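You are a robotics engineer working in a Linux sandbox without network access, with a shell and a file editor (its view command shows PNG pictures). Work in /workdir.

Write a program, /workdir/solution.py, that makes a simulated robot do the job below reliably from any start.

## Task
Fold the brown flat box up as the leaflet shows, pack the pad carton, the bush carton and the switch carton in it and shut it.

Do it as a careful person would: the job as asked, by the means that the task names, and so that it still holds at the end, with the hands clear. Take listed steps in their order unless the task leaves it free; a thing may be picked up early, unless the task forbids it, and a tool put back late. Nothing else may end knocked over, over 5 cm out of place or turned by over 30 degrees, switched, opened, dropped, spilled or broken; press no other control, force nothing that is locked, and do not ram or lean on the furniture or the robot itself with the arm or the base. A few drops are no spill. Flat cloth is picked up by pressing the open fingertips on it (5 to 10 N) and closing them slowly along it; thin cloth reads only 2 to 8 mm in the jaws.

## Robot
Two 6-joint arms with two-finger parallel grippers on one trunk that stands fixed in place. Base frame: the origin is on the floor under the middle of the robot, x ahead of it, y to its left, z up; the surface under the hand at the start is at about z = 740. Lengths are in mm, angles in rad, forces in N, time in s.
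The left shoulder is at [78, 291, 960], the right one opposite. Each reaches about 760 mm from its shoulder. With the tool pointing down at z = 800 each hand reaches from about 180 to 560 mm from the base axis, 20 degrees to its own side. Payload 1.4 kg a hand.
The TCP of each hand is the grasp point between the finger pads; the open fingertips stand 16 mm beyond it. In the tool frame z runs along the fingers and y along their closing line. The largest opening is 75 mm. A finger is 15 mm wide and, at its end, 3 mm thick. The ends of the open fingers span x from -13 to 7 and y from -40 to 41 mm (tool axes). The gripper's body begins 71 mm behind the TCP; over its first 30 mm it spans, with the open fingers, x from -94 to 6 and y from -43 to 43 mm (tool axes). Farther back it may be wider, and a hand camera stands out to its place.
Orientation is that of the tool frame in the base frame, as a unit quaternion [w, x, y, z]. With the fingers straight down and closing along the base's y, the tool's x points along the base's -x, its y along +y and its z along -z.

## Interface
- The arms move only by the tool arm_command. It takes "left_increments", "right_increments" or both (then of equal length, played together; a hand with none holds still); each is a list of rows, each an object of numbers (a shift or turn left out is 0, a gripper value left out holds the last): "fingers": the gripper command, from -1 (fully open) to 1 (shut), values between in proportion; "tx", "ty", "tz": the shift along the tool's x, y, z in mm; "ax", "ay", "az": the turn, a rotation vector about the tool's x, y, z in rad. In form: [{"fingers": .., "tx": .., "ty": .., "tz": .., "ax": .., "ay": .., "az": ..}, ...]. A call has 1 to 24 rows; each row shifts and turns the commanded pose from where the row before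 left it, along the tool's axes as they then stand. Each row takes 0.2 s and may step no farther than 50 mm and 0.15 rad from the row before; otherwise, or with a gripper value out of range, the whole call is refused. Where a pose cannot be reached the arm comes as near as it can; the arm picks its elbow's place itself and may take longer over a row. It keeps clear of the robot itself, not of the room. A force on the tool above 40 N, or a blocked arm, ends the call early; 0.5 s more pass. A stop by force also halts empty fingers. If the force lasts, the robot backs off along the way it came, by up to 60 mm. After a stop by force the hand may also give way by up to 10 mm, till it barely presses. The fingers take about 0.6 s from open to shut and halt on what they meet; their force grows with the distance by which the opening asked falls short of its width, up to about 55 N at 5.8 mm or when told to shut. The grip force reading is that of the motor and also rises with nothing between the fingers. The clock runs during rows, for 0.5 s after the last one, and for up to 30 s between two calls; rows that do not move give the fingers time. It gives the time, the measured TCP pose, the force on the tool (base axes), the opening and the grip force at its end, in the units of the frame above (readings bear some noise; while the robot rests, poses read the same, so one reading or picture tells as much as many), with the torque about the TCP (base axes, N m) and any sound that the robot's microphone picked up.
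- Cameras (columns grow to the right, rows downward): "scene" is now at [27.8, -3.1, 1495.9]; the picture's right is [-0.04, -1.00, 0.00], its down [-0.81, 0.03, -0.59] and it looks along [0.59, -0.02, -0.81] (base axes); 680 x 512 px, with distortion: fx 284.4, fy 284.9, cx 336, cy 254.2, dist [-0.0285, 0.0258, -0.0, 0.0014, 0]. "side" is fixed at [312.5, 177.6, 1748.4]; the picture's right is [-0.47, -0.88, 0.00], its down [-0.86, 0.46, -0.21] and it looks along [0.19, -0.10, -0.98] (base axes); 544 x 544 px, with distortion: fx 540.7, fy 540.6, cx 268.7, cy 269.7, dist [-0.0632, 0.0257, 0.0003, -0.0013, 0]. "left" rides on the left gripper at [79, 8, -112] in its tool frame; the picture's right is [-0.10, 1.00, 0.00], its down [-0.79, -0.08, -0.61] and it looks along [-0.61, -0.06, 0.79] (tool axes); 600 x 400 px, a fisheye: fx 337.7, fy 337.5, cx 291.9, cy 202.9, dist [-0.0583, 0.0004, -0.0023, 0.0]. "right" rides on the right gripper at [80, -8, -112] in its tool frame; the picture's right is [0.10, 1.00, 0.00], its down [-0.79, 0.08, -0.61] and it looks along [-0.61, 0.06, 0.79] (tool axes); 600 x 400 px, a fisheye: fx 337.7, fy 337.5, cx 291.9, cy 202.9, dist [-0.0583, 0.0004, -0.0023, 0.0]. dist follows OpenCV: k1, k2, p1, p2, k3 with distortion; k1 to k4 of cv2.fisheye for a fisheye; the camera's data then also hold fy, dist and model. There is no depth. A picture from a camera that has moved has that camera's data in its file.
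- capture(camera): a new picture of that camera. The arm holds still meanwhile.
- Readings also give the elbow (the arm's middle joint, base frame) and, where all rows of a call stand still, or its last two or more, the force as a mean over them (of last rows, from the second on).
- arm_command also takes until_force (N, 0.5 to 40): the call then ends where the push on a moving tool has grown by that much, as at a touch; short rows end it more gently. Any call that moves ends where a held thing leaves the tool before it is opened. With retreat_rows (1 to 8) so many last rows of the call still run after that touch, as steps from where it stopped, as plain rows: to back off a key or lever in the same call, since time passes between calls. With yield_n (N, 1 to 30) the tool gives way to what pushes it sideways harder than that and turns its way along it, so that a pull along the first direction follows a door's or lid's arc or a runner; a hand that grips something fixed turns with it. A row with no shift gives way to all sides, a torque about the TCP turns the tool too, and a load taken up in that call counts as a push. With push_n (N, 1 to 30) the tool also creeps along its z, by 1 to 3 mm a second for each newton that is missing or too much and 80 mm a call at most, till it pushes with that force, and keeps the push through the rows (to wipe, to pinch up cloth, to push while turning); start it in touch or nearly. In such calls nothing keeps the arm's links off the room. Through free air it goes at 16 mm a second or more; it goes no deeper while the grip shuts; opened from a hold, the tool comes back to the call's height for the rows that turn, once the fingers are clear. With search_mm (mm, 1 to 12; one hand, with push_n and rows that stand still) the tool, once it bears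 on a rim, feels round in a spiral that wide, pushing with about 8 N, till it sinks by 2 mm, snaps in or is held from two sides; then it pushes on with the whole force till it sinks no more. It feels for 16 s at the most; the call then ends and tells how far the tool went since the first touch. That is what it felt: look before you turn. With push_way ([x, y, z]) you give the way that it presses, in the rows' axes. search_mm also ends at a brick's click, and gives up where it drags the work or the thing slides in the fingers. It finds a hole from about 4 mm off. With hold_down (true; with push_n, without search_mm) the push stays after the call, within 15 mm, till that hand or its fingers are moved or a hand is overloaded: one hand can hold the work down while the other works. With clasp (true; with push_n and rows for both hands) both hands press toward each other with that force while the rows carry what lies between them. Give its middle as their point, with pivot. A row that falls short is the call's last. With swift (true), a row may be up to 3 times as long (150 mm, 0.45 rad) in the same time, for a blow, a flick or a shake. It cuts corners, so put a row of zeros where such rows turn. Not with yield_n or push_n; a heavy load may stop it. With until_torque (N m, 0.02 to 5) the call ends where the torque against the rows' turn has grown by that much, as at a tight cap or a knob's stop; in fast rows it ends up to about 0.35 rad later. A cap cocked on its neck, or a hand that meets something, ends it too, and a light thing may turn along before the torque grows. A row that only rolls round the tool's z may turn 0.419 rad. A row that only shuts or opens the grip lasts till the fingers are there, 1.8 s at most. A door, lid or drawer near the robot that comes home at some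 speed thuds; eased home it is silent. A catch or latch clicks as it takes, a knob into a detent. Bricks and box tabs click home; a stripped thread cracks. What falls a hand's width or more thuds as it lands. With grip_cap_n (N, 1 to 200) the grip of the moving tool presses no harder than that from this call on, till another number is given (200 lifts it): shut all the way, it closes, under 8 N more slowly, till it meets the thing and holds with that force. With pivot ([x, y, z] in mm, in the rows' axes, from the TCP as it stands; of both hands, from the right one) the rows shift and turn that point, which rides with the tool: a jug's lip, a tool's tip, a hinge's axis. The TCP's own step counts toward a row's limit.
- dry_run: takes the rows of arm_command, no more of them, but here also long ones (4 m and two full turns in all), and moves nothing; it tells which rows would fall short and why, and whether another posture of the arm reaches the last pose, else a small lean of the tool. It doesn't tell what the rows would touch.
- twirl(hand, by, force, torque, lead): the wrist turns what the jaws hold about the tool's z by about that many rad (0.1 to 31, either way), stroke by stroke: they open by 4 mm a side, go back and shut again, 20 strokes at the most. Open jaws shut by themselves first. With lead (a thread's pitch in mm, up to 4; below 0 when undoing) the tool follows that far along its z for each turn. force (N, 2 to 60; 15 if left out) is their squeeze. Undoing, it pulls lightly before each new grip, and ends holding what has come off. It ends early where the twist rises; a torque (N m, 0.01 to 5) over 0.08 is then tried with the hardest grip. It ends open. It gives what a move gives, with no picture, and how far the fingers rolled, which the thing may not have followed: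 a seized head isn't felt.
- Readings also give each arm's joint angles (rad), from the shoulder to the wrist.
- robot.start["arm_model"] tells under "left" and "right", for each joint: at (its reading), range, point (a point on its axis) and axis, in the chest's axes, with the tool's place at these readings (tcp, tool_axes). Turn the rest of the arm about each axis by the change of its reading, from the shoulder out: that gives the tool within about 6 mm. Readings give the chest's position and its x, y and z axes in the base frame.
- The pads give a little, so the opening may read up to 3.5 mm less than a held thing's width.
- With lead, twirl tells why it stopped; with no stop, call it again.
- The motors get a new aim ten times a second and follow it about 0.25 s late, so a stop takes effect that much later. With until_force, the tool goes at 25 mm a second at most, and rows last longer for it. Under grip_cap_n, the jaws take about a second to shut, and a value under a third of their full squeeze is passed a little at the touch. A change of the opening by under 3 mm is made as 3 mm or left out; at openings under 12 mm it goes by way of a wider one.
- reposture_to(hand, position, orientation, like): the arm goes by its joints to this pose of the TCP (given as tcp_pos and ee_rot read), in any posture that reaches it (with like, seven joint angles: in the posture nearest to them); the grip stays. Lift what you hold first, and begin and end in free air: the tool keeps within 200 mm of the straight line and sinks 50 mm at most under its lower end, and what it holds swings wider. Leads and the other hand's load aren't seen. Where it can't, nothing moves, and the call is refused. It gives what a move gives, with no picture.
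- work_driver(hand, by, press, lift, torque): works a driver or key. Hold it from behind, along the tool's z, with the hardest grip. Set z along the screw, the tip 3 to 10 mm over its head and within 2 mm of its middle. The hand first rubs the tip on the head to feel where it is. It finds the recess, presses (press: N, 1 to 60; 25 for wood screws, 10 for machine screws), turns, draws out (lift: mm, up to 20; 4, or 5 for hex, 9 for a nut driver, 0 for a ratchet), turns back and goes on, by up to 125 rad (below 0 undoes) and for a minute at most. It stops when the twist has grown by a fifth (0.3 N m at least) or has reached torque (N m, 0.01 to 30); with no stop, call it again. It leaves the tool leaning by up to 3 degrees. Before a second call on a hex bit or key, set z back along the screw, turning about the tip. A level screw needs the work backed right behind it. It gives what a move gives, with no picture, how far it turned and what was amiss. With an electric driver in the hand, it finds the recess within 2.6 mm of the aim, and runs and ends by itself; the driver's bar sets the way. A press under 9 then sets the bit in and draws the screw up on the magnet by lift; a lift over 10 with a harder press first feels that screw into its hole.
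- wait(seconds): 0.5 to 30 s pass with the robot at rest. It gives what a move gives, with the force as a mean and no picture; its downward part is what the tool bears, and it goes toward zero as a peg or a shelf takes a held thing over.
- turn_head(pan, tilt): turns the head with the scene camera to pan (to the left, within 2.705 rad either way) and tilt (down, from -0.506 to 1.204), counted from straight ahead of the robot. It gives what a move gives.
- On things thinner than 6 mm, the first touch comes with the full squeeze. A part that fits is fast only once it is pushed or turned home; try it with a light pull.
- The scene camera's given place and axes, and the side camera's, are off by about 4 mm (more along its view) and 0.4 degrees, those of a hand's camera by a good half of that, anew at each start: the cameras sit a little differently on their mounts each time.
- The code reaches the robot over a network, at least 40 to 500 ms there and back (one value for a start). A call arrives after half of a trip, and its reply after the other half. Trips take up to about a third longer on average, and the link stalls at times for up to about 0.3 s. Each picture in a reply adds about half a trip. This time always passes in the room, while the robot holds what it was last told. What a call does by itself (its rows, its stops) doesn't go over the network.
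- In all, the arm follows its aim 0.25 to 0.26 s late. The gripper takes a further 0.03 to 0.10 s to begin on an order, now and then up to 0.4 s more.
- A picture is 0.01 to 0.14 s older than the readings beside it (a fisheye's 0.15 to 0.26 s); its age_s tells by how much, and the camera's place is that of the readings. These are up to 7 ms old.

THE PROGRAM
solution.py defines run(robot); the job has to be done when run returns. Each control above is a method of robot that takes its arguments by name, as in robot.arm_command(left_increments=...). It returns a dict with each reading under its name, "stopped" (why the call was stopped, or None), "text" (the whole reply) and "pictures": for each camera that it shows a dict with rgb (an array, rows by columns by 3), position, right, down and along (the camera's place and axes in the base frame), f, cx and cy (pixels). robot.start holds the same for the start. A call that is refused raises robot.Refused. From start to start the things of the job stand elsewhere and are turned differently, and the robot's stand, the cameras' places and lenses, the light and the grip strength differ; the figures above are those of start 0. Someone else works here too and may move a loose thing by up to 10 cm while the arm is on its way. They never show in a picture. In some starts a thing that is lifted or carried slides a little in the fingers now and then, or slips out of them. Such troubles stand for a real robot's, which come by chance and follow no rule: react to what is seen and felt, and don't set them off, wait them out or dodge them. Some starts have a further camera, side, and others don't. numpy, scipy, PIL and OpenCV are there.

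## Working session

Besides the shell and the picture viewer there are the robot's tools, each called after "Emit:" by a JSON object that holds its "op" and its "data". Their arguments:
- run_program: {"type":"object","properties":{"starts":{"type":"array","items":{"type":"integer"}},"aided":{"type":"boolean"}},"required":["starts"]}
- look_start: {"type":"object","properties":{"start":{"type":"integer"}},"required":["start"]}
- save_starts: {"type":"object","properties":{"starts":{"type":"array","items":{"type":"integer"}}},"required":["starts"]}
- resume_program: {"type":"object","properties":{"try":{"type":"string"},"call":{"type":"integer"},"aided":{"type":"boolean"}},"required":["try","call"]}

Start 0 reads:
t: 0.0
left_tcp_pos: [297.2, 149.5, 984.3]
left_ee_rot: [0.0, 0.003, 1.0, -0.005]
left_ft_force: [0.6, 0.9, 0.5]
left_wrist_torque: [-0.03, 0.0, 0.01]
left_opening: 75.1
left_gripper_force: 0.0
left_joint angles: [0.487, 0.175, 0.0, 1.618, 1.344, 1.56, 0.483]
left_elbow: [118.0, 269.0, 1219.9]
right_tcp_pos: [309.2, -125.7, 951.7]
right_ee_rot: [0.0, -0.001, 1.0, 0.005]
right_ft_force: [-0.5, -0.4, 0.6]
right_wrist_torque: [0.03, 0.01, -0.03]
right_opening: 75.1
right_gripper_force: 0.1
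right_joint angles: [0.532, 0.264, 0.0, 1.637, 1.236, 1.562, 0.531]
right_elbow: [135.9, -255.0, 1215.0]
chest position: [-0.1, -0.0, 960.0]
chest axes: [[1.0, -0.0004, 0.0], [0.0004, 1.0, 0.0], [0.0, 0.0, 1.0]]
head pan, tilt: [-0.042, 0.942]
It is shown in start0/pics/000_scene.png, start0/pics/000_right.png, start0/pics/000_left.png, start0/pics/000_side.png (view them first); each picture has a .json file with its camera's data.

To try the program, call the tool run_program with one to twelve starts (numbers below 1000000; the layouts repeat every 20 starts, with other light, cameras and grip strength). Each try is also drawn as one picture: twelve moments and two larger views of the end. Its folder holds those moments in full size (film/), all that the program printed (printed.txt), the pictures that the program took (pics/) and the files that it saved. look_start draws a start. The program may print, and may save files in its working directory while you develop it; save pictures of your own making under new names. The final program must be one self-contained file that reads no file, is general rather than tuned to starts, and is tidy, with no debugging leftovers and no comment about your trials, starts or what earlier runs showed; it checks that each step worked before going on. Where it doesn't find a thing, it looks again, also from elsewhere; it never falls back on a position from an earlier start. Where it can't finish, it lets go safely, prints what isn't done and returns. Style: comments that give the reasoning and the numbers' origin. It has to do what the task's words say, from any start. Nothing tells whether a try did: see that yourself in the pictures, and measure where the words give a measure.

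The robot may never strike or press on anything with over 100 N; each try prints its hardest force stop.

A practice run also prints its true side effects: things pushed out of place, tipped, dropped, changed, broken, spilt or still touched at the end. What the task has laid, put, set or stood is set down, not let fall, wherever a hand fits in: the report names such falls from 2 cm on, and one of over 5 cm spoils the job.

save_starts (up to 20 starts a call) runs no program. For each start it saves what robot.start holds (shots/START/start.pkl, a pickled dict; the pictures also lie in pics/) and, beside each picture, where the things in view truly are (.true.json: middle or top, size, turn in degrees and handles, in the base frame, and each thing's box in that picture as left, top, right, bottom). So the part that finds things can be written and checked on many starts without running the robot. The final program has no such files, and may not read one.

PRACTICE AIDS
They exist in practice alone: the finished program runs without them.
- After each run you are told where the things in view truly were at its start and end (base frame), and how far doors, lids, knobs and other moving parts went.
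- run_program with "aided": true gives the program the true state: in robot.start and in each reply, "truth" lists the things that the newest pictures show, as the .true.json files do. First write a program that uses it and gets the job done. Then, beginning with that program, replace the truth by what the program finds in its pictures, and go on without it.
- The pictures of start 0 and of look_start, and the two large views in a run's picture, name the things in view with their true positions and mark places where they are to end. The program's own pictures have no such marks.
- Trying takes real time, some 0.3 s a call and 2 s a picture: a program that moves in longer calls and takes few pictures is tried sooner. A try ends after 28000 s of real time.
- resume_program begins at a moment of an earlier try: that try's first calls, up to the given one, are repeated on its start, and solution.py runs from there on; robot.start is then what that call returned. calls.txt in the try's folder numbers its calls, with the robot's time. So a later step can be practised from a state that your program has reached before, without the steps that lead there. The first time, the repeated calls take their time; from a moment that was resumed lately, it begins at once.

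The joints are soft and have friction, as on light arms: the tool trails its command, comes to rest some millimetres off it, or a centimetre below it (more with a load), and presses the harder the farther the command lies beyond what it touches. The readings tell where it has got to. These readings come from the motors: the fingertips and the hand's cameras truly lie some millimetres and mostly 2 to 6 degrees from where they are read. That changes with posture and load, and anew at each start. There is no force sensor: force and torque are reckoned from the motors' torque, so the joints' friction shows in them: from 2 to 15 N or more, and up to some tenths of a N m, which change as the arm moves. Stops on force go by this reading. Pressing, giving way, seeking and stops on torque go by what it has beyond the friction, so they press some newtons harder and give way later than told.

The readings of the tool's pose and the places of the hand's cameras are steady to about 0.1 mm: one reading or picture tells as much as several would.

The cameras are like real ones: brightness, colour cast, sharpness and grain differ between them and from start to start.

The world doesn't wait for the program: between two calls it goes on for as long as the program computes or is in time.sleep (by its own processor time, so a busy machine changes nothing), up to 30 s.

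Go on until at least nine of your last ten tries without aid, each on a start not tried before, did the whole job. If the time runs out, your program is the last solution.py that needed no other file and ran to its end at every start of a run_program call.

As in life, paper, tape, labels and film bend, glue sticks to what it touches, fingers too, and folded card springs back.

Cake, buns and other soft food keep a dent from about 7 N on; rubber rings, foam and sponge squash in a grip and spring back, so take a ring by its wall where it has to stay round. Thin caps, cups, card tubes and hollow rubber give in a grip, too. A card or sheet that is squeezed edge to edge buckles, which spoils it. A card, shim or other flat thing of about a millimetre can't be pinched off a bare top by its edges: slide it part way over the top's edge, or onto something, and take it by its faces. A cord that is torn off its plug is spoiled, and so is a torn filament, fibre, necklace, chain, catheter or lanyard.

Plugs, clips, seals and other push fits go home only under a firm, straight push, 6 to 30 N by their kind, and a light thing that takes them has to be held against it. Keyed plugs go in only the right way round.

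```bash
cd /workdir; ls -laR . | head -50; cat start0/pics/*.json; nproc; free -g; python3 -V
```

```text
.:
total 16
drwxr-xr-x  4 agent agent 4096 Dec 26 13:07 .
drwxr-xr-x 22 root  root  4096 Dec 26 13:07 ..
drwxr-xr-x  2 agent agent 4096 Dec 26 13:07 pics
drwxr-xr-x  3 agent agent 4096 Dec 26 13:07 start0

./pics:
total 8
drwxr-xr-x 2 agent agent 4096 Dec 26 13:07 .
drwxr-xr-x 4 agent agent 4096 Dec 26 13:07 ..

./start0:
total 12
drwxr-xr-x 3 agent agent 4096 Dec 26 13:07 .
drwxr-xr-x 4 agent agent 4096 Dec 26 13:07 ..
drwxr-xr-x 2 agent agent 4096 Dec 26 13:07 pics

./start0/pics:
total 1636
drwxr-xr-x 2 agent agent   4096 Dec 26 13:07 .
drwxr-xr-x 3 agent agent   4096 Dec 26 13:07 ..
-rw-r--r-- 1 agent agent    268 Jan  1  1970 000_left.json
-rw-r--r-- 1 agent agent 336804 Jan  1  1970 000_left.png
-rw-r--r-- 1 agent agent    271 Jan  1  1970 000_right.json
-rw-r--r-- 1 agent agent 394129 Jan  1  1970 000_right.png
-rw-r--r-- 1 agent agent    270 Jan  1  1970 000_scene.json
-rw-r--r-- 1 agent agent 518905 Jan  1  1970 000_scene.png
-rw-r--r-- 1 agent agent    276 Jan  1  1970 000_side.json
-rw-r--r-- 1 agent agent 391733 Jan  1  1970 000_side.png
{"position": [218.1, 158.5, 1096.6], "right": [0.1037, 0.9945, -0.0107], "down": [0.786, -0.0753, 0.6137], "along": [0.6096, -0.072, -0.7895], "f": 337.7, "cx": 291.9, "cy": 202.9, "fy": 337.5, "dist": [-0.0583, 0.0004, -0.0023, 0.0], "model": "fisheye", "age_s": 0.2}{"position": [229.8, -135.2, 1063.7], "right": [-0.0978, 0.9952, 0.0093], "down": [0.7859, 0.0715, 0.6142], "along": [0.6105, 0.0674, -0.7892], "f": 337.7, "cx": 291.9, "cy": 202.9, "fy": 337.5, "dist": [-0.0583, 0.0004, -0.0023, 0.0], "model": "fisheye", "age_s": 0.243}{"position": [27.8, -3.1, 1495.9], "right": [-0.0421, -0.9991, 0.0], "down": [-0.8082, 0.0341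, -0.5879], "along": [0.5874, -0.0248, -0.809], "f": 284.4, "cx": 336.0, "cy": 254.2, "fy": 284.9, "dist": [-0.0285, 0.0258, -0.0, 0.0014, 0], "model": "radial", "age_s": 0.106}{"position": [312.5, 177.6, 1748.4], "right": [-0.4683, -0.8836, 0.0], "down": [-0.8629, 0.4574, -0.2148], "along": [0.1898, -0.1006, -0.9767], "f": 540.7, "cx": 268.7, "cy": 269.7, "fy": 540.6, "dist": [-0.0632, 0.0257, 0.0003, -0.0013, 0], "model": "radial", "age_s": 0.103}2
               total        used        free      shared  buff/cache   available
Mem:               3           0           3           0           0           3
Swap:              0           0           0
Python 3.13.15
```

View /workdir/start0/pics/000_scene.png

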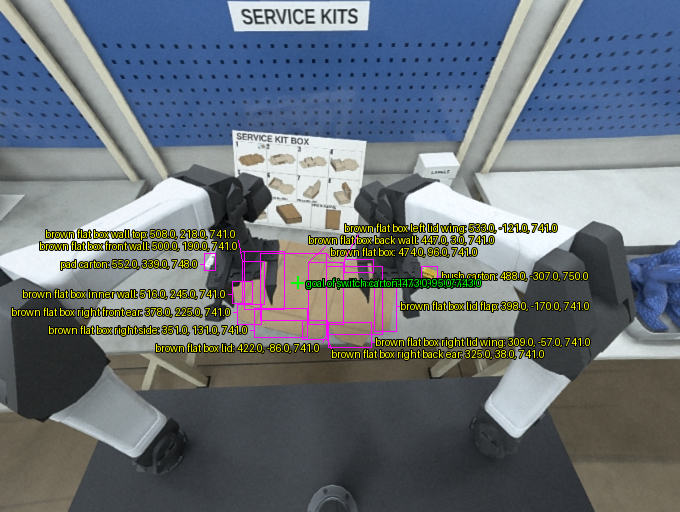

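View /workdir/start0/pics/000_side.png

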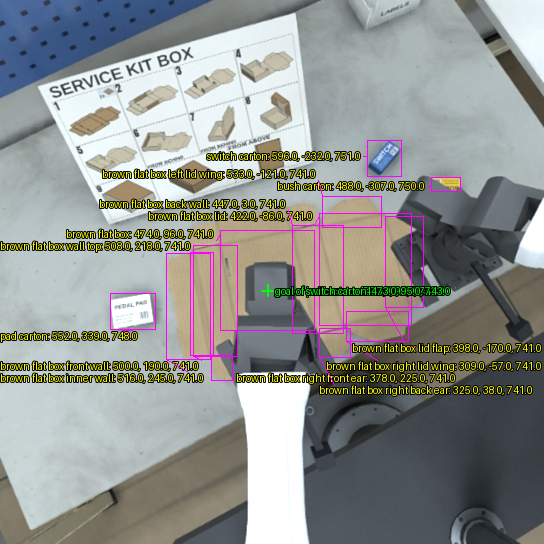

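View /workdir/start0/pics/000_left.png

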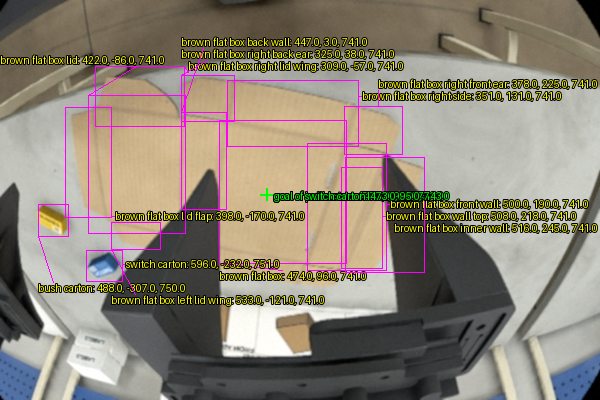

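View /workdir/start0/pics/000_right.png

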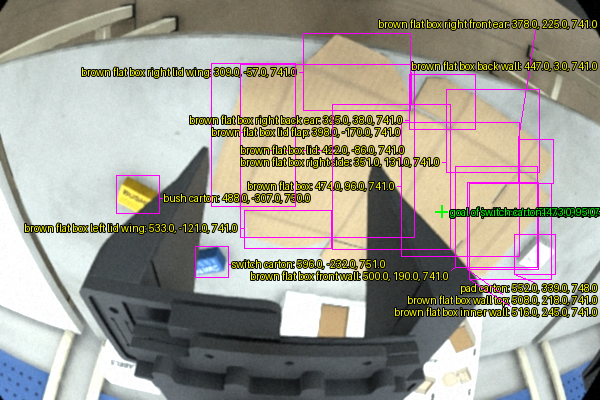

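Emit:
{"op": "save_starts", "data": {"starts": [0,1,2,3,4,5,6,7,8,9,10,11,12,13,14,15,16,17,18,19]}}

```text
shots/0: start.pkl, pics/000_scene.true.json, pics/000_right.true.json, pics/000_left.true.json, pics/000_side.true.json
shots/1: start.pkl, pics/000_scene.true.json, pics/000_right.true.json, pics/000_left.true.json, pics/000_side.true.json
shots/2: start.pkl, pics/000_scene.true.json, pics/000_right.true.json, pics/000_left.true.json, pics/000_side.true.json
shots/3: start.pkl, pics/000_scene.true.json, pics/000_right.true.json, pics/000_left.true.json, pics/000_side.true.json
shots/4: start.pkl, pics/000_scene.true.json, pics/000_right.true.json, pics/000_left.true.json, pics/000_side.true.json
shots/5: start.pkl, pics/000_scene.true.json, pics/000_right.true.json, pics/000_left.true.json, pics/000_side.true.json
shots/6: start.pkl, pics/000_scene.true.json, pics/000_right.true.json, pics/000_left.true.json, pics/000_side.true.json
shots/7: start.pkl, pics/000_scene.true.json, pics/000_right.true.json, pics/000_left.true.json, pics/000_side.true.json
shots/8: start.pkl, pics/000_scene.true.json, pics/000_right.true.json, pics/000_left.true.json, pics/000_side.true.json
shots/9: start.pkl, pics/000_scene.true.json, pics/000_right.true.json, pics/000_left.true.json, pics/000_side.true.json
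shots/10: start.pkl, pics/000_scene.true.json, pics/000_right.true.json, pics/000_left.true.json, pics/000_side.true.json
shots/11: start.pkl, pics/000_scene.true.json, pics/000_right.true.json, pics/000_left.true.json, pics/000_side.true.json
shots/12: start.pkl, pics/000_scene.true.json, pics/000_right.true.json, pics/000_left.true.json, pics/000_side.true.json
shots/13: start.pkl, pics/000_scene.true.json, pics/000_right.true.json, pics/000_left.true.json, pics/000_side.true.json
shots/14: start.pkl, pics/000_scene.true.json, pics/000_right.true.json, pics/000_left.true.json, pics/000_side.true.json
shots/15: start.pkl, pics/000_scene.true.json, pics/000_right.true.json, pics/000_left.true.json, pics/000_side.true.json
shots/16: start.pkl, pics/000_scene.true.json, pics/000_right.true.json, pics/000_left.true.json, pics/000_side.true.json
shots/17: start.pkl, pics/000_scene.true.json, pics/000_right.true.json, pics/000_left.true.json, pics/000_side.true.json
shots/18: start.pkl, pics/000_scene.true.json, pics/000_right.true.json, pics/000_left.true.json, pics/000_side.true.json
shots/19: start.pkl, pics/000_scene.true.json, pics/000_right.true.json, pics/000_left.true.json, pics/000_side.true.json
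```

Emit:
{"op": "look_start", "data": {"start": 1}}

```text
t: 0.0
left_tcp_pos: [338.1, 207.2, 951.7]
left_ee_rot: [0.004, 0.002, 1.0, 0.003]
left_ft_force: [1.0, -0.7, -0.2]
left_wrist_torque: [-0.02, 0.01, -0.01]
left_opening: 74.9
left_gripper_force: 0.0
left_joint angles: [0.286, 0.239, 0.0, 1.667, 1.229, 1.58, 0.283]
left_elbow: [138.8, 276.9, 1215.8]
right_tcp_pos: [292.0, -419.2, 999.8]
right_ee_rot: [-0.001, 0.004, 1.0, -0.009]
right_ft_force: [0.3, 0.0, -0.5]
right_wrist_torque: [0.0, -0.01, -0.02]
right_opening: 74.9
right_gripper_force: 0.0
right_joint angles: [-0.4, 0.106, 0.0, 1.634, 1.396, 1.587, -0.391]
right_elbow: [104.1, -319.1, 1223.0]
chest position: [-0.2, 0.1, 960.0]
chest axes: [[1.0, -0.0004, 0.0], [0.0004, 1.0, 0.0], [0.0, 0.0, 1.0]]
head pan, tilt: [0.096, 0.897]
pictures: runs/002_start1/pics/000_scene.png, runs/002_start1/pics/000_right.png, runs/002_start1/pics/000_left.png, runs/002_start1/pics/000_side.png
```

```bash
cd /workdir; python3 -c "
import pickle,json
d=pickle.load(open('shots/0/start.pkl','rb'))
for k,v in d.items():
    if k=='pictures':
        for c,p in v.items(): print(c,{a:(b if a!='rgb' else b.shape) for a,b in p.items()})
    else: print(k,repr(v))
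for t in json.load(open('shots/0/pics/000_side.true.json')): print(t)
"; ls shots/0/pics; cat shots/0/pics/000_scene.true.json | head -c 3000
```

```text
stopped None
text 't: 0.0\nleft_tcp_pos: [297.2, 149.5, 984.3]\nleft_ee_rot: [0.0, 0.003, 1.0, -0.005]\nleft_ft_force: [0.6, 0.9, 0.5]\nleft_wrist_torque: [-0.03, 0.0, 0.01]\nleft_opening: 75.1\nleft_gripper_force: 0.0\nleft_joint angles: [0.487, 0.175, 0.0, 1.618, 1.344, 1.56, 0.483]\nleft_elbow: [118.0, 269.0, 1219.9]\nright_tcp_pos: [309.2, -125.7, 951.7]\nright_ee_rot: [0.0, -0.001, 1.0, 0.005]\nright_ft_force: [-0.5, -0.4, 0.6]\nright_wrist_torque: [0.03, 0.01, -0.03]\nright_opening: 75.1\nright_gripper_force: 0.1\nright_joint angles: [0.532, 0.264, 0.0, 1.637, 1.236, 1.562, 0.531]\nright_elbow: [135.9, -255.0, 1215.0]\nchest position: [-0.1, -0.0, 960.0]\nchest axes: [[1.0, -0.0004, 0.0], [0.0004, 1.0, 0.0], [0.0, 0.0, 1.0]]\nhead pan, tilt: [-0.042, 0.942]'
t 0.0
left_tcp_pos [297.2, 149.5, 984.3]
left_ee_rot [0.0, 0.003, 1.0, -0.005]
left_ft_force [0.6, 0.9, 0.5]
left_wrist_torque [-0.03, 0.0, 0.01]
left_opening 75.1
left_gripper_force 0.0
left_joint angles [0.487, 0.175, 0.0, 1.618, 1.344, 1.56, 0.483]
left_elbow [118.0, 269.0, 1219.9]
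right_tcp_pos [309.2, -125.7, 951.7]
right_ee_rot [0.0, -0.001, 1.0, 0.005]
right_ft_force [-0.5, -0.4, 0.6]
right_wrist_torque [0.03, 0.01, -0.03]
right_opening 75.1
right_gripper_force 0.1
right_joint angles [0.532, 0.264, 0.0, 1.637, 1.236, 1.562, 0.531]
right_elbow [135.9, -255.0, 1215.0]
chest position [-0.1, -0.0, 960.0]
chest axes [[1.0, -0.0004, 0.0], [0.0004, 1.0, 0.0], [0.0, 0.0, 1.0]]
head pan, tilt [-0.042, 0.942]
scene {'position': array([  27.8,   -3.1, 1495.9]), 'right': array([-0.0421, -0.9991,  0.    ]), 'down': array([-0.8082,  0.0341, -0.5879]), 'along': array([ 0.5874, -0.0248, -0.809 ]), 'f': 284.4, 'cx': 336.0, 'cy': 254.2, 'fy': 284.9, 'dist': array([-0.0285,  0.0258, -0.    ,  0.0014,  0.    ]), 'model': 'radial', 'age_s': 0.106, 'rgb': (512, 680, 3)}
right {'position': array([ 229.8, -135.2, 1063.7]), 'right': array([-0.0978,  0.9952,  0.0093]), 'down': array([0.7859, 0.0715, 0.6142]), 'along': array([ 0.6105,  0.0674, -0.7892]), 'f': 337.7, 'cx': 291.9, 'cy': 202.9, 'fy': 337.5, 'dist': array([-0.0583,  0.0004, -0.0023,  0.    ]), 'model': 'fisheye', 'age_s': 0.243, 'rgb': (400, 600, 3)}
left {'position': array([ 218.1,  158.5, 1096.6]), 'right': array([ 0.1037,  0.9945, -0.0107]), 'down': array([ 0.786 , -0.0753,  0.6137]), 'along': array([ 0.6096, -0.072 , -0.7895]), 'f': 337.7, 'cx': 291.9, 'cy': 202.9, 'fy': 337.5, 'dist': array([-0.0583,  0.0004, -0.0023,  0.    ]), 'model': 'fisheye', 'age_s': 0.2, 'rgb': (400, 600, 3)}
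side {'position': array([ 312.5,  177.6, 1748.4]), 'right': array([-0.4683, -0.8836,  0.    ]), 'down': array([-0.8629,  0.4574, -0.2148]), 'along': array([ 0.1898, -0.1006, -0.9767]), 'f': 540.7, 'cx': 268.7, 'cy': 269.7, 'fy': 540.6, 'dist': array([-0.0632,  0.0257,  0.0003, -0.0013,  0.    ]), 'model': 'radial', 'age_s': 0.103, 'rgb': (544, 544, 3)}
arm_model {'left': {'at': [0.48712, 0.17453, 0.0, 1.61844, 1.34425, 1.5612, 0.48293], 'range': [[-2.58309, 3.01942], [-1.53589, 2.05949], [0.0, 0.0], [0.03491, 3.05433], [-1.53589, 1.53589], [0.03491, 3.10669], [-2.05949, 2.05949]], 'point': [[60.0, 300.0, -40.9], [77.7, 290.6, 0.0], [77.7, 290.6, 0.0], [118.2, 269.2, 260.0], [341.0, 151.1, 264.6], [376.2, 132.5, 190.7], [341.3, 150.6, 155.3]], 'axis': [[0.0, 0.0, -1.0], [0.4681, 0.8837, 0.0], [0.0, 0.0, 0.0], [0.4681, 0.8837, 0.0], [0.4681, 0.8837, 0.0], [0.8837, -0.4681, 0.0045], [0.0005, 0.0106, 0.9999]], 'slides': [False, False, False, False, False, False, False], 'tcp': [297.2, 149.4, 24.3], 'tool_axes': [[-1.0, 0.0042, 0.0005], [0.0042, 0.9999, -0.0106], [-0.0005, -0.0106, -0.9999]]}, 'right': {'at': [0.5332, 0.26354, 0.0, 1.63782, 1.23482, 1.56242, 0.53093], 'range': [[-2.58309, 3.01942], [-1.53589, 2.05949], [0.0, 0.0], [0.03491, 3.05433], [-1.53589, 1.53589], [0.03491, 3.10669], [-2.05949, 2.05949]], 'point': [[60.0, -300.0, -40.9], [77.2, -289.8, 0.0], [77.2, -289.8, 0.0], [136.4, -254.9, 254.9], [352.8, -127.2, 232.1], [387.1, -106.9, 158.4], [353.1, -126.6, 122.8]], 'axis': [[0.0, 0.0, 1.0], [-0.5083, 0.8612, 0.0], [0.0, 0.0, 0.0], [-0.5083, 0.8612, 0.0], [-0.5083, 0.8612, 0.0], [-0.8612, -0.5083, -0.0054], [0.0004, 0.0099, -1.0]], 'slides': [False, False, False, False, False, False, False], 'tcp': [309.2, -125.4, -8.2], 'tool_axes': [[-1.0, -0.0023, -0.0005],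 [-0.0023, 0.9999, 0.0099], [0.0004, 0.0099, -1.0]]}}
time_s
things
000_left.json
000_left.png
000_left.true.json
000_right.json
000_right.png
000_right.true.json
000_scene.json
000_scene.png
000_scene.true.json
000_side.json
000_side.png
000_side.true.json
{"time_s": 0.0, "things": [{"name": "brown flat box", "centre": [474.0, 96.0, 741.0], "size": [203.0, 143.0, 3.0], "yaw": 164.0, "tilt": 0, "foot_top_z": [740.0, 743.0], "box": [260, 253, 326, 320]}, {"name": "pad carton", "centre": [552.0, 339.0, 748.0], "size": [74.0, 54.0, 17.0], "yaw": -108.0, "tilt": 0, "foot_top_z": [740.0, 757.0], "box": [204, 253, 215, 270]}, {"name": "brown flat box inside", "top": [473.0, 95.0, 743.0], "size": [176.0, 106.0], "yaw": 164.0}, {"name": "bush carton", "centre": [488.0, -307.0, 750.0], "size": [60.0, 32.0, 20.0], "yaw": 61.0, "tilt": 0, "foot_top_z": [740.0, 760.0], "box": [421, 266, 437, 283]}, {"name": "switch carton", "centre": [596.0, -232.0, 751.0], "size": [64.0, 30.0, 22.0], "yaw": -68.0, "tilt": 0, "foot_top_z": [740.0, 762.0]}, {"name": "brown flat box right lid wing", "centre": [309.0, -57.0, 741.0], "handles": [[291.0, -64.0, 741.0]], "moves": "turns", "axis": [0.27, 0.96, 0.0], "pivot": [328.0, -59.0, 741.0], "now": 0.0, "shut_open": [90.0, 0.0], "box": [328, 322, 371, 347]}, {"name": "brown flat box lid flap", "centre": [398.0, -170.0, 741.0], "handles": [[394.0, -183.0, 741.0]], "moves": "turns", "axis": [-0.96, 0.27, 0.0], "pivot": [404.0, -150.0, 741.0], "now": 0.0, "shut_open": [90.0, 0.0], "box": [374, 281, 396, 331]}, {"name": "brown flat box lid", "centre": [422.0, -86.0, 741.0], "moves": "turns", "axis": [-0.96, 0.27, 0.0], "pivot": [440.0, -22.0, 741.0], "now": -0.0, "shut_open": [90.0, 0.0], "box": [326, 266, 382, 334]}, {"name": "brown flat box right side",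 "centre": [351.0, 131.0, 741.0], "moves": "turns", "axis": [0.27, 0.96, 0.0], "pivot": [376.0, 124.0, 741.0], "now": 0.0, "shut_open": [90.0, 0.0], "box": [254, 308, 307, 337]}, {"name": "brown flat box right front ear", "centre": [378.0, 225.0, 741.0], "handles": [[388.0, 245.0, 741.0]], "moves": "turns", "axis": [0.96, -0.27, 0.0], "pivot": [369.0, 197.0, 741.0], "now": -0.0, "shut_open": [90.0, 0.0], "box": [237, 304, 261, 324]}, {"name": "brown flat box right back ear", "centre": [325.0, 38.0, 741.0], "handles": [[323.0, 16.0, 741.0]], "moves": "turns", "axis": [-0.96, 0.27, 0.0], "pivot": [332.0, 66.0, 741.0], "now": 0.0, "shut_open": [90.0, 0.0], "box": [302, 320, 327, 339]}, {"name": "brown flat box back wall", "centre": [447.0, 3.0, 741.0], "moves": "turns", "axis": [-0.96, 0.27, 0.0], "pivot": [454.0, 27.0, 741.0], "now": -0.0, "shut_open": [90.0, 0.0], "box": [308, 262, 343, 324]}, {"name": "brown flat box left lid wing", "centre": [533.0, -121.0, 741.0], "handles": [[545.0, -137.0, 741.0]], "moves": "turns", "axis": [-0.27, -0.96, 0.0], "pivot": [515.0, -112.0, 741.0], "now": 0.0, "shut_open": [90.0, 0.0], "box": [344, 259, 373, 272]}, {"name": "brown flat box front wall", "centre": [500.0, 190.0, 741.0], "moves": "turns", "axis": [0.96, -0.27, 0.0], "pivot": [493.0, 165.0, 741.0], "now": -0.0, "shut_open": [90.0, 0.0], "box": [244, 251, 284, 309]}, {"name": "brown flat box wall top", "centre": [508.0, 218.0, 741.0], "mo
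```

View /workdir/runs/002_start1/pics/000_scene.png

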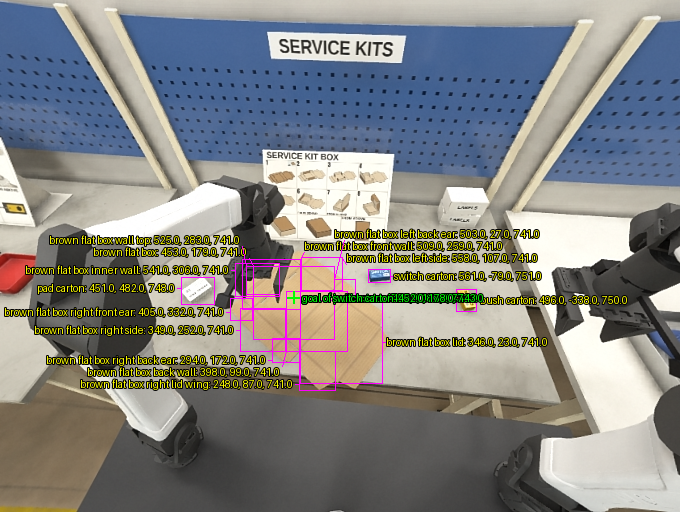

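```bash
cd /workdir; cat > tab.py <<'E'
import json,glob,pickle,numpy as np
for s in range(20):
    T={}
    for f in glob.glob(f'shots/{s}/pics/*.true.json'):
        for t in json.load(open(f))['things']: T[t['name']]=t
    d=pickle.load(open(f'shots/{s}/start.pkl','rb'))
    print(s,list(d['pictures']), d['left_tcp_pos'],d['right_tcp_pos'],d['head pan, tilt'],d['chest position'])
    for n,t in T.items():
        if 'moves' not in t: print('   ',n,t.get('centre',t.get('top')),t.get('size'),t.get('yaw'))
E
python3 tab.py
```

```text
0 ['scene', 'right', 'left', 'side'] [297.2, 149.5, 984.3] [309.2, -125.7, 951.7] [-0.042, 0.942] [-0.1, -0.0, 960.0]
    brown flat box [474.0, 96.0, 741.0] [203.0, 143.0, 3.0] 164.0
    pad carton [552.0, 339.0, 748.0] [74.0, 54.0, 17.0] -108.0
    brown flat box inside [473.0, 95.0, 743.0] [176.0, 106.0] 164.0
    bush carton [488.0, -307.0, 750.0] [60.0, 32.0, 20.0] 61.0
    switch carton [596.0, -232.0, 751.0] [64.0, 30.0, 22.0] -68.0
1 ['scene', 'right', 'left', 'side'] [338.1, 207.2, 951.7] [292.0, -419.2, 999.8] [0.096, 0.897] [-0.2, 0.1, 960.0]
    brown flat box [453.0, 179.0, 741.0] [203.0, 143.0, 3.0] 145.0
    pad carton [451.0, 482.0, 748.0] [74.0, 54.0, 17.0] 143.0
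    brown flat box inside [452.0, 178.0, 743.0] [176.0, 106.0] 145.0
    bush carton [496.0, -338.0, 750.0] [60.0, 32.0, 20.0] -166.0
    switch carton [561.0, -79.0, 751.0] [64.0, 30.0, 22.0] -78.0
2 ['scene', 'right', 'left', 'side'] [353.7, 291.8, 951.8] [269.7, -47.1, 979.4] [0.072, 1.07] [0.0, 0.1, 960.2]
    brown flat box [313.0, 218.0, 741.0] [203.0, 143.0, 3.0] 166.0
    pad carton [426.0, 457.0, 748.0] [74.0, 54.0, 17.0] -38.0
    brown flat box inside [313.0, 217.0, 743.0] [176.0, 106.0] 166.0
    bush carton [225.0, -283.0, 750.0] [60.0, 32.0, 20.0] -134.0
    switch carton [516.0, 20.0, 751.0] [64.0, 30.0, 22.0] 22.0
3 ['scene', 'right', 'left', 'side'] [272.9, 15.0, 953.9] [227.7, -609.0, 954.9] [-0.281, 1.04] [0.0, -0.1, 960.1]
    brown flat box [371.0, -137.0, 741.0] [203.0, 143.0, 3.0] 152.0
    pad carton [528.0, 155.0, 748.0] [74.0, 54.0, 17.0] -164.0
    brown flat box inside [371.0, -138.0, 743.0] [176.0, 106.0] 152.0
    bush carton [579.0, -421.0, 750.0] [60.0, 32.0, 20.0] -161.0
    switch carton [492.0, -386.0, 751.0] [64.0, 30.0, 22.0] 1.0
4 ['scene', 'right', 'left', 'side'] [322.3, 85.3, 953.5] [371.5, -196.9, 952.2] [-0.009, 1.049] [-0.1, -0.1, 960.0]
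    brown flat box [295.0, -14.0, 741.0] [203.0, 143.0, 3.0] -178.0
    pad carton [271.0, 326.0, 748.0] [74.0, 54.0, 17.0] 116.0
    brown flat box inside [295.0, -16.0, 743.0] [176.0, 106.0] -178.0
    bush carton [503.0, -250.0, 750.0] [60.0, 32.0, 20.0] -6.0
    switch carton [396.0, -402.0, 751.0] [64.0, 30.0, 22.0] 65.0
5 ['scene', 'right', 'left', 'side'] [268.9, 53.2, 952.2] [333.2, -210.8, 951.2] [0.021, 1.091] [-0.1, 0.1, 959.9]
    brown flat box [336.0, -81.0, 741.0] [203.0, 143.0, 3.0] 167.0
    pad carton [535.0, 195.0, 748.0] [74.0, 54.0, 17.0] -36.0
    brown flat box inside [336.0, -83.0, 743.0] [176.0, 106.0] 167.0
    bush carton [541.0, -308.0, 750.0] [60.0, 32.0, 20.0] -63.0
    switch carton [542.0, -86.0, 751.0] [64.0, 30.0, 22.0] -76.0
6 ['scene', 'right', 'left', 'side'] [275.2, -6.0, 953.4] [199.1, -621.8, 952.5] [-0.314, 1.117] [0.2, 0.1, 959.9]
    brown flat box [304.0, -101.0, 741.0] [203.0, 143.0, 3.0] 169.0
    pad carton [392.0, 236.0, 748.0] [74.0, 54.0, 17.0] -143.0
    brown flat box inside [304.0, -103.0, 743.0] [176.0, 106.0] 169.0
    bush carton [342.0, -546.0, 750.0] [60.0, 32.0, 20.0] 17.0
    switch carton [469.0, -445.0, 751.0] [64.0, 30.0, 22.0] 177.0
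7 ['scene', 'right', 'left', 'side'] [292.6, 163.4, 1022.8] [348.5, -490.8, 952.0] [0.216, 1.107] [0.0, -0.0, 959.8]
    brown flat box [361.0, 99.0, 741.0] [203.0, 143.0, 3.0] 149.0
    pad carton [445.0, 377.0, 748.0] [74.0, 54.0, 17.0] -62.0
    brown flat box inside [360.0, 98.0, 743.0] [176.0, 106.0] 149.0
    bush carton [536.0, -180.0, 750.0] [60.0, 32.0, 20.0] 156.0
    switch carton [427.0, -210.0, 751.0] [64.0, 30.0, 22.0] -123.0
8 ['scene', 'right', 'left', 'side'] [267.1, 52.4, 1000.8] [296.8, -259.4, 1022.4] [-0.166, 1.086] [0.2, 0.0, 960.0]
    brown flat box [375.0, -43.0, 741.0] [203.0, 143.0, 3.0] 166.0
    pad carton [607.0, 274.0, 748.0] [74.0, 54.0, 17.0] -127.0
    brown flat box inside [374.0, -45.0, 743.0] [176.0, 106.0] 166.0
    bush carton [419.0, -402.0, 750.0] [60.0, 32.0, 20.0] -11.0
    switch carton [446.0, -513.0, 751.0] [64.0, 30.0, 22.0] 72.0
9 ['scene', 'right', 'left', 'side'] [292.5, 161.8, 1003.3] [311.1, -118.2, 977.8] [0.148, 1.133] [-0.1, 0.3, 960.1]
    brown flat box [355.0, 121.0, 741.0] [203.0, 143.0, 3.0] -165.0
    pad carton [384.0, 497.0, 748.0] [74.0, 54.0, 17.0] -124.0
    brown flat box inside [356.0, 120.0, 743.0] [176.0, 106.0] -165.0
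    bush carton [355.0, -316.0, 750.0] [60.0, 32.0, 20.0] -28.0
    switch carton [445.0, -251.0, 751.0] [64.0, 30.0, 22.0] 69.0
10 ['scene', 'right', 'left', 'side'] [316.0, 104.3, 952.7] [355.4, -171.1, 951.7] [0.026, 1.04] [-0.1, 0.1, 960.1]
    brown flat box [443.0, 50.0, 741.0] [203.0, 143.0, 3.0] 158.0
    pad carton [398.0, 358.0, 748.0] [74.0, 54.0, 17.0] 176.0
    brown flat box inside [442.0, 49.0, 743.0] [176.0, 106.0] 158.0
    bush carton [504.0, -366.0, 750.0] [60.0, 32.0, 20.0] -2.0
    switch carton [586.0, -403.0, 751.0] [64.0, 30.0, 22.0] 154.0
11 ['scene', 'right', 'left', 'side'] [313.8, 113.0, 987.8] [347.0, -187.9, 952.4] [0.045, 1.07] [0.1, 0.1, 960.1]
    brown flat box [356.0, 7.0, 741.0] [203.0, 143.0, 3.0] 39.0
    pad carton [311.0, 376.0, 748.0] [74.0, 54.0, 17.0] 164.0
    brown flat box inside [355.0, 8.0, 743.0] [176.0, 106.0] 39.0
    bush carton [397.0, -226.0, 750.0] [60.0, 32.0, 20.0] -14.0
    switch carton [510.0, -332.0, 751.0] [64.0, 30.0, 22.0] 177.0
12 ['scene', 'right', 'left', 'side'] [275.0, 19.3, 954.2] [291.2, -262.4, 952.9] [-0.127, 1.033] [-0.2, 0.2, 960.2]
    brown flat box [466.0, -64.0, 741.0] [203.0, 143.0, 3.0] 13.0
    pad carton [497.0, 339.0, 748.0] [74.0, 54.0, 17.0] -63.0
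    brown flat box inside [466.0, -62.0, 743.0] [176.0, 106.0] 13.0
    bush carton [436.0, -369.0, 750.0] [60.0, 32.0, 20.0] 81.0
    switch carton [304.0, -413.0, 751.0] [64.0, 30.0, 22.0] -15.0
13 ['scene', 'right', 'left', 'side'] [267.4, 64.0, 975.5] [323.5, -220.0, 951.5] [-0.037, 1.07] [0.0, 0.1, 960.1]
    brown flat box [374.0, 34.0, 741.0] [203.0, 143.0, 3.0] 172.0
    pad carton [377.0, 341.0, 748.0] [74.0, 54.0, 17.0] -11.0
    brown flat box inside [374.0, 32.0, 743.0] [176.0, 106.0] 172.0
    bush carton [601.0, -307.0, 750.0] [60.0, 32.0, 20.0] 54.0
    switch carton [410.0, -372.0, 751.0] [64.0, 30.0, 22.0] -56.0
14 ['scene', 'right', 'left', 'side'] [361.5, 159.3, 952.8] [308.9, -124.7, 952.8] [-0.054, 1.091] [-0.1, 0.0, 960.1]
    brown flat box [358.0, 51.0, 741.0] [203.0, 143.0, 3.0] 147.0
    pad carton [500.0, 396.0, 748.0] [74.0, 54.0, 17.0] -151.0
    brown flat box inside [358.0, 50.0, 743.0] [176.0, 106.0] 147.0
    bush carton [432.0, -231.0, 750.0] [60.0, 32.0, 20.0] -146.0
    switch carton [329.0, -381.0, 751.0] [64.0, 30.0, 22.0] -82.0
15 ['scene', 'right', 'left', 'side'] [364.9, 340.0, 952.3] [296.7, -405.4, 949.0] [0.086, 1.141] [0.1, -0.0, 959.9]
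    brown flat box [280.0, 196.0, 741.0] [203.0, 143.0, 3.0] -157.0
    pad carton [398.0, 462.0, 748.0] [74.0, 54.0, 17.0] 147.0
    brown flat box inside [280.0, 195.0, 743.0] [176.0, 106.0] -157.0
    bush carton [590.0, -127.0, 750.0] [60.0, 32.0, 20.0] 112.0
    switch carton [402.0, -322.0, 751.0] [64.0, 30.0, 22.0] 45.0
16 ['scene', 'right', 'left', 'side'] [303.4, 139.4, 1019.6] [262.2, -81.3, 1004.1] [0.079, 1.103] [0.2, -0.1, 960.2]
    brown flat box [334.0, 114.0, 741.0] [203.0, 143.0, 3.0] 157.0
    pad carton [342.0, 449.0, 748.0] [74.0, 54.0, 17.0] 66.0
    brown flat box inside [333.0, 113.0, 743.0] [176.0, 106.0] 157.0
    bush carton [304.0, -281.0, 750.0] [60.0, 32.0, 20.0] 62.0
    switch carton [577.0, -292.0, 751.0] [64.0, 30.0, 22.0] -164.0
17 ['scene', 'right', 'left', 'side'] [266.7, 66.6, 994.3] [300.8, -144.1, 973.5] [-0.237, 1.133] [-0.1, -0.1, 960.2]
    brown flat box [281.0, 56.0, 741.0] [203.0, 143.0, 3.0] -171.0
    pad carton [383.0, 301.0, 748.0] [74.0, 54.0, 17.0] -157.0
    brown flat box inside [281.0, 54.0, 743.0] [176.0, 106.0] -171.0
    bush carton [359.0, -429.0, 750.0] [60.0, 32.0, 20.0] -148.0
    switch carton [453.0, -268.0, 751.0] [64.0, 30.0, 22.0] 19.0
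18 ['scene', 'right', 'left', 'side'] [268.9, 42.5, 954.1] [320.5, -306.7, 952.5] [-0.049, 1.028] [-0.2, 0.1, 960.1]
    brown flat box [399.0, -122.0, 741.0] [203.0, 143.0, 3.0] -163.0
    pad carton [372.0, 364.0, 748.0] [74.0, 54.0, 17.0] 118.0
    brown flat box inside [399.0, -123.0, 743.0] [176.0, 106.0] -163.0
    bush carton [519.0, -498.0, 750.0] [60.0, 32.0, 20.0] -134.0
    switch carton [660.0, -454.0, 751.0] [64.0, 30.0, 22.0] 147.0
19 ['scene', 'right', 'left', 'side'] [332.0, 215.4, 996.5] [271.5, -13.5, 952.1] [0.295, 1.098] [0.1, 0.1, 960.0]
    brown flat box [362.0, 166.0, 741.0] [203.0, 143.0, 3.0] 152.0
    pad carton [419.0, 461.0, 748.0] [74.0, 54.0, 17.0] -111.0
    brown flat box inside [361.0, 165.0, 743.0] [176.0, 106.0] 152.0
    bush carton [380.0, -187.0, 750.0] [60.0, 32.0, 20.0] 165.0
    switch carton [464.0, -70.0, 751.0] [64.0, 30.0, 22.0] -70.0
```

```bash
cd /workdir; cat > tab2.py <<'E'
import json,glob,pickle,numpy as np,sys
np.set_printoptions(suppress=True,precision=1)
for s in map(int,sys.argv[1:]):
    T={}
    for f in glob.glob(f'shots/{s}/pics/*.true.json'):
        for t in json.load(open(f))['things']: T[t['name']]=t
    b=T['brown flat box']; c=np.array(b['centre']); a=np.radians(b['yaw'])
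    R=np.array([[np.cos(a),-np.sin(a),0],[np.sin(a),np.cos(a),0],[0,0,1]])
    print(s,b)
    for n,t in T.items():
        if 'moves' in t: print('  %-32s'%n,'c',R.T@(t['centre']-c),'piv',R.T@(t['pivot']-c),'ax',R.T@t['axis'],[R.T@(h-c) for h in t.get('handles',[])],t['shut_open'],t['now'], {k:v for k,v in t.items() if k not in('name','centre','pivot','axis','handles','shut_open','now','box','moves')})
E
python3 tab2.py 0 1 2 3
```

```text
0 {'name': 'brown flat box', 'centre': [474.0, 96.0, 741.0], 'size': [203.0, 143.0, 3.0], 'yaw': 164.0, 'tilt': 0, 'foot_top_z': [740.0, 743.0], 'box': [219, 120, 346, 263]}
  brown flat box right lid wing    c [116.4 192.6   0. ] piv [ 97.6 189.2   0. ] ax [ 0. -1.  0.] [array([131.8, 204.2,   0. ])] [90.0, 0.0] 0.0 {}
  brown flat box lid flap          c [ -0.3 276.6   0. ] piv [ -0.5 255.8   0. ] ax [1. 0. 0.] [array([ -0. , 290.2,   0. ])] [90.0, 0.0] 0.0 {}
  brown flat box lid               c [ -0.2 189.3   0. ] piv [  0.2 122.8   0. ] ax [1. 0. 0.] [] [90.0, 0.0] -0.0 {}
  brown flat box right side        c [127.9   0.3   0. ] piv [101.9   0.1   0. ] ax [ 0. -1.  0.] [] [90.0, 0.0] 0.0 {}
  brown flat box right front ear   c [127.8 -97.5   0. ] piv [128.8 -68.1   0. ] ax [-1. -0.  0.] [array([ 123.7, -119.5,    0. ])] [90.0, 0.0] -0.0 {}
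  brown flat box right back ear    c [127.2  96.8   0. ] piv [128.2  68.    0. ] ax [1. 0. 0.] [array([123.1, 118.5,   0. ])] [90.0, 0.0] 0.0 {}
  brown flat box back wall         c [ 0.3 96.8  0. ] piv [ 0.2 71.8  0. ] ax [1. 0. 0.] [] [90.0, 0.0] -0.0 {}
  brown flat box left lid wing     c [-116.5  192.3    0. ] piv [-96.7 188.6   0. ] ax [-0.  1.  0.] [array([-132.5,  204.4,    0. ])] [90.0, 0.0] 0.0 {}
  brown flat box front wall        c [  0.9 -97.5   0. ] piv [  0.8 -71.6   0. ] ax [-1. -0.  0.] [] [90.0, 0.0] -0.0 {}
  brown flat box wall top          c [   0.9 -126.6    0. ] piv [   0.8 -122.5    0. ] ax [-1. -0.  0.] [] [90.0, 0.0] -0.0 {}
  brown flat box inner wall        c [   0.7 -154.8    0. ] piv [   0.8 -129.8    0. ] ax [-1. -0.  0.] [array([   0.3, -171.6,    0. ])] [90.0, 0.0] -0.0 {}
1 {'name': 'brown flat box', 'centre': [453.0, 179.0, 741.0], 'size': [203.0, 143.0, 3.0], 'yaw': 145.0, 'tilt': 0, 'foot_top_z': [740.0, 743.0], 'box': [214, 64, 388, 245]}
  brown flat box right side        c [127.1  -0.1   0. ] piv [101.3   0.1   0. ] ax [ 0. -1.  0.] [] [90.0, 0.0] 0.0 {}
  brown flat box right back ear    c [126.2  96.9   0. ] piv [126.9  68.1   0. ] ax [1. 0. 0.] [array([121.6, 119.3,   0. ])] [90.0, 0.0] 0.0 {}
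  brown flat box back wall         c [-0.8 97.1  0. ] piv [-1.1 71.3  0. ] ax [1. 0. 0.] [] [90.0, 0.0] -0.0 {}
  brown flat box right front ear   c [127.1 -97.8   0. ] piv [128.1 -67.8   0. ] ax [-1. -0.  0.] [array([ 123.1, -120.1,    0. ])] [90.0, 0.0] -0.0 {}
  brown flat box right lid wing    c [115.2 192.9   0. ] piv [ 95.8 189.2   0. ] ax [ 0. -1.  0.] [array([131. , 205.2,   0. ])] [90.0, 0.0] 0.0 {}
  brown flat box front wall        c [  0.  -97.7   0. ] piv [  0.3 -71.8   0. ] ax [-1. -0.  0.] [] [90.0, 0.0] -0.0 {}
  brown flat box lid               c [ -1.8 189.2   0. ] piv [ -1.4 122.3   0. ] ax [1. 0. 0.] [] [90.0, 0.0] 0.0 {}
  brown flat box wall top          c [   0.7 -126.5    0. ] piv [   0.6 -122.9    0. ] ax [-1. -0.  0.] [] [90.0, 0.0] -0.0 {}
  brown flat box inner wall        c [   0.8 -154.5    0. ] piv [   0.2 -129.3    0. ] ax [-1. -0.  0.] [array([   0.6, -171.7,    0. ])] [90.0, 0.0] -0.0 {}
  brown flat box left side         c [-127.3   -1.2    0. ] piv [-102.1   -0.7    0. ] ax [-0.  1.  0.] [] [90.0, 0.0] 0.0 {}
  brown flat box left back ear     c [-128.1   95.8    0. ] piv [-128.9   67.2    0. ] ax [1. 0. 0.] [array([-117.8,  117.7,    0. ])] [90.0, 0.0] 0.0 {}
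2 {'name': 'brown flat box', 'centre': [313.0, 218.0, 741.0], 'size': [203.0, 143.0, 3.0], 'yaw': 166.0, 'tilt': 0, 'foot_top_z': [740.0, 743.0], 'box': [101, -64, 290, 147]}
  brown flat box front wall        c [  0.7 -97.7   0. ] piv [  0.4 -72.    0. ] ax [-1. -0.  0.] [] [90.0, 0.0] -0.0 {}
  brown flat box wall top          c [   0.6 -126.6    0. ] piv [   0.7 -122.5    0. ] ax [-1. -0.  0.] [] [90.0, 0.0] -0.0 {}
  brown flat box inner wall        c [   0.4 -154.5    0. ] piv [   0.4 -129.8    0. ] ax [-1. -0.  0.] [array([   0.6, -172. ,    0. ])] [90.0, 0.0] -0.0 {}
  brown flat box left front ear    c [-126.9  -98.6    0. ] piv [-128.1  -69.     0. ] ax [-1. -0.  0.] [array([-116.3, -120.7,    0. ])] [90.0, 0.0] -0.0 {}
  brown flat box lid flap          c [ -2.  276.7   0. ] piv [ -1.8 255.1   0. ] ax [1. 0. 0.] [array([ -2.2, 290.1,   0. ])] [90.0, 0.0] 0.0 {}
  brown flat box lid               c [ -1.8 189.2   0. ] piv [ -0.7 122.5   0. ] ax [1. 0. 0.] [] [90.0, 0.0] 0.0 {}
  brown flat box left side         c [-127.6   -0.9    0. ] piv [-101.9   -0.7    0. ] ax [-0.  1.  0.] [] [90.0, 0.0] 0.0 {}
  brown flat box right front ear   c [127.3 -97.1   0. ] piv [128.3 -68.    0. ] ax [-1. -0.  0.] [array([ 123.6, -119.6,    0. ])] [90.0, 0.0] -0.0 {}
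  brown flat box left lid wing     c [-117.8  191.2    0. ] piv [-98.6 188.8   0. ] ax [-0.  1.  0.] [array([-133.3,  203.8,    0. ])] [90.0, 0.0] 0.0 {}
  brown flat box right side        c [126.6   0.6   0. ] piv [100.9   0.4   0. ] ax [ 0. -1.  0.] [] [90.0, 0.0] 0.0 {}
  brown flat box back wall         c [-0.4 96.8  0. ] piv [-0.2 71.1  0. ] ax [1. 0. 0.] [] [90.0, 0.0] -0.0 {}
3 {'name': 'brown flat box', 'centre': [371.0, -137.0, 741.0], 'size': [203.0, 143.0, 3.0], 'yaw': 152.0, 'tilt': 0, 'foot_top_z': [740.0, 743.0], 'box': [118, 46, 266, 218]}
  brown flat box right front ear   c [126.4 -99.3   0. ] piv [126.6 -69.7   0. ] ax [-1.  0.  0.] [array([ 121.6, -122.2,    0. ])] [90.0, 0.0] -0.0 {}
  brown flat box right side        c [126.6  -1.7   0. ] piv [101.6  -1.5   0. ] ax [-0. -1.  0.] [] [90.0, 0.0] 0.0 {}
  brown flat box front wall        c [ -1.1 -98.    0. ] piv [ -1.3 -72.1   0. ] ax [-1.  0.  0.] [] [90.0, 0.0] -0.0 {}
  brown flat box wall top          c [  -0.9 -126.2    0. ] piv [  -1.4 -123.1    0. ] ax [-1.  0.  0.] [] [90.0, 0.0] -0.0 {}
  brown flat box inner wall        c [  -1.5 -154.8    0. ] piv [  -1.2 -129.8    0. ] ax [-1.  0.  0.] [array([  -1. , -172.7,    0. ])] [90.0, 0.0] -0.0 {}
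  brown flat box right back ear    c [127.4  94.9   0. ] piv [127.6  66.7   0. ] ax [ 1. -0.  0.] [array([123.2, 117.6,   0. ])] [90.0, 0.0] 0.0 {}
  brown flat box lid flap          c [  1.6 276.1   0. ] piv [  1.7 254.6   0. ] ax [ 1. -0.  0.] [array([  2.1, 289.9,   0. ])] [90.0, 0.0] 0.0 {}
  brown flat box back wall         c [ 0.7 96.6  0. ] piv [ 0.4 71.6  0. ] ax [ 1. -0.  0.] [] [90.0, 0.0] -0.0 {}
  brown flat box left lid wing     c [-114.9  192.6    0. ] piv [-96.  189.1   0. ] ax [0. 1. 0.] [array([-130.4,  204.8,    0. ])] [90.0, 0.0] 0.0 {}
  brown flat box right lid wing    c [117.4 190.4   0. ] piv [ 98.2 188.1   0. ] ax [-0. -1.  0.] [array([133.1, 203.3,   0. ])] [90.0, 0.0] 0.0 {}
  brown flat box left front ear    c [-128.2  -97.6    0. ] piv [-128.   -68.1    0. ] ax [-1.  0.  0.] [array([-117.3, -120.1,    0. ])] [90.0, 0.0] -0.0 {}
```

```bash
cd /workdir; python3 -c "
from PIL import Image
ims=[Image.open(f'shots/{s}/pics/000_scene.png').resize((510,384)) for s in range(20)]
for k in range(2):
    M=Image.new('RGB',(510*4,384*3))
    for i,im in enumerate(ims[k*12:k*12+12]): M.paste(im,(i%4*510,i//4*384))
    M.save(f'pics/scenes{k}.png')
im=Image.open('shots/0/pics/000_side.png').crop((20,0,340,240)).resize((1280,960),Image.LANCZOS); im.save('pics/leaf0.png')
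"
```

```text
(no output)
```

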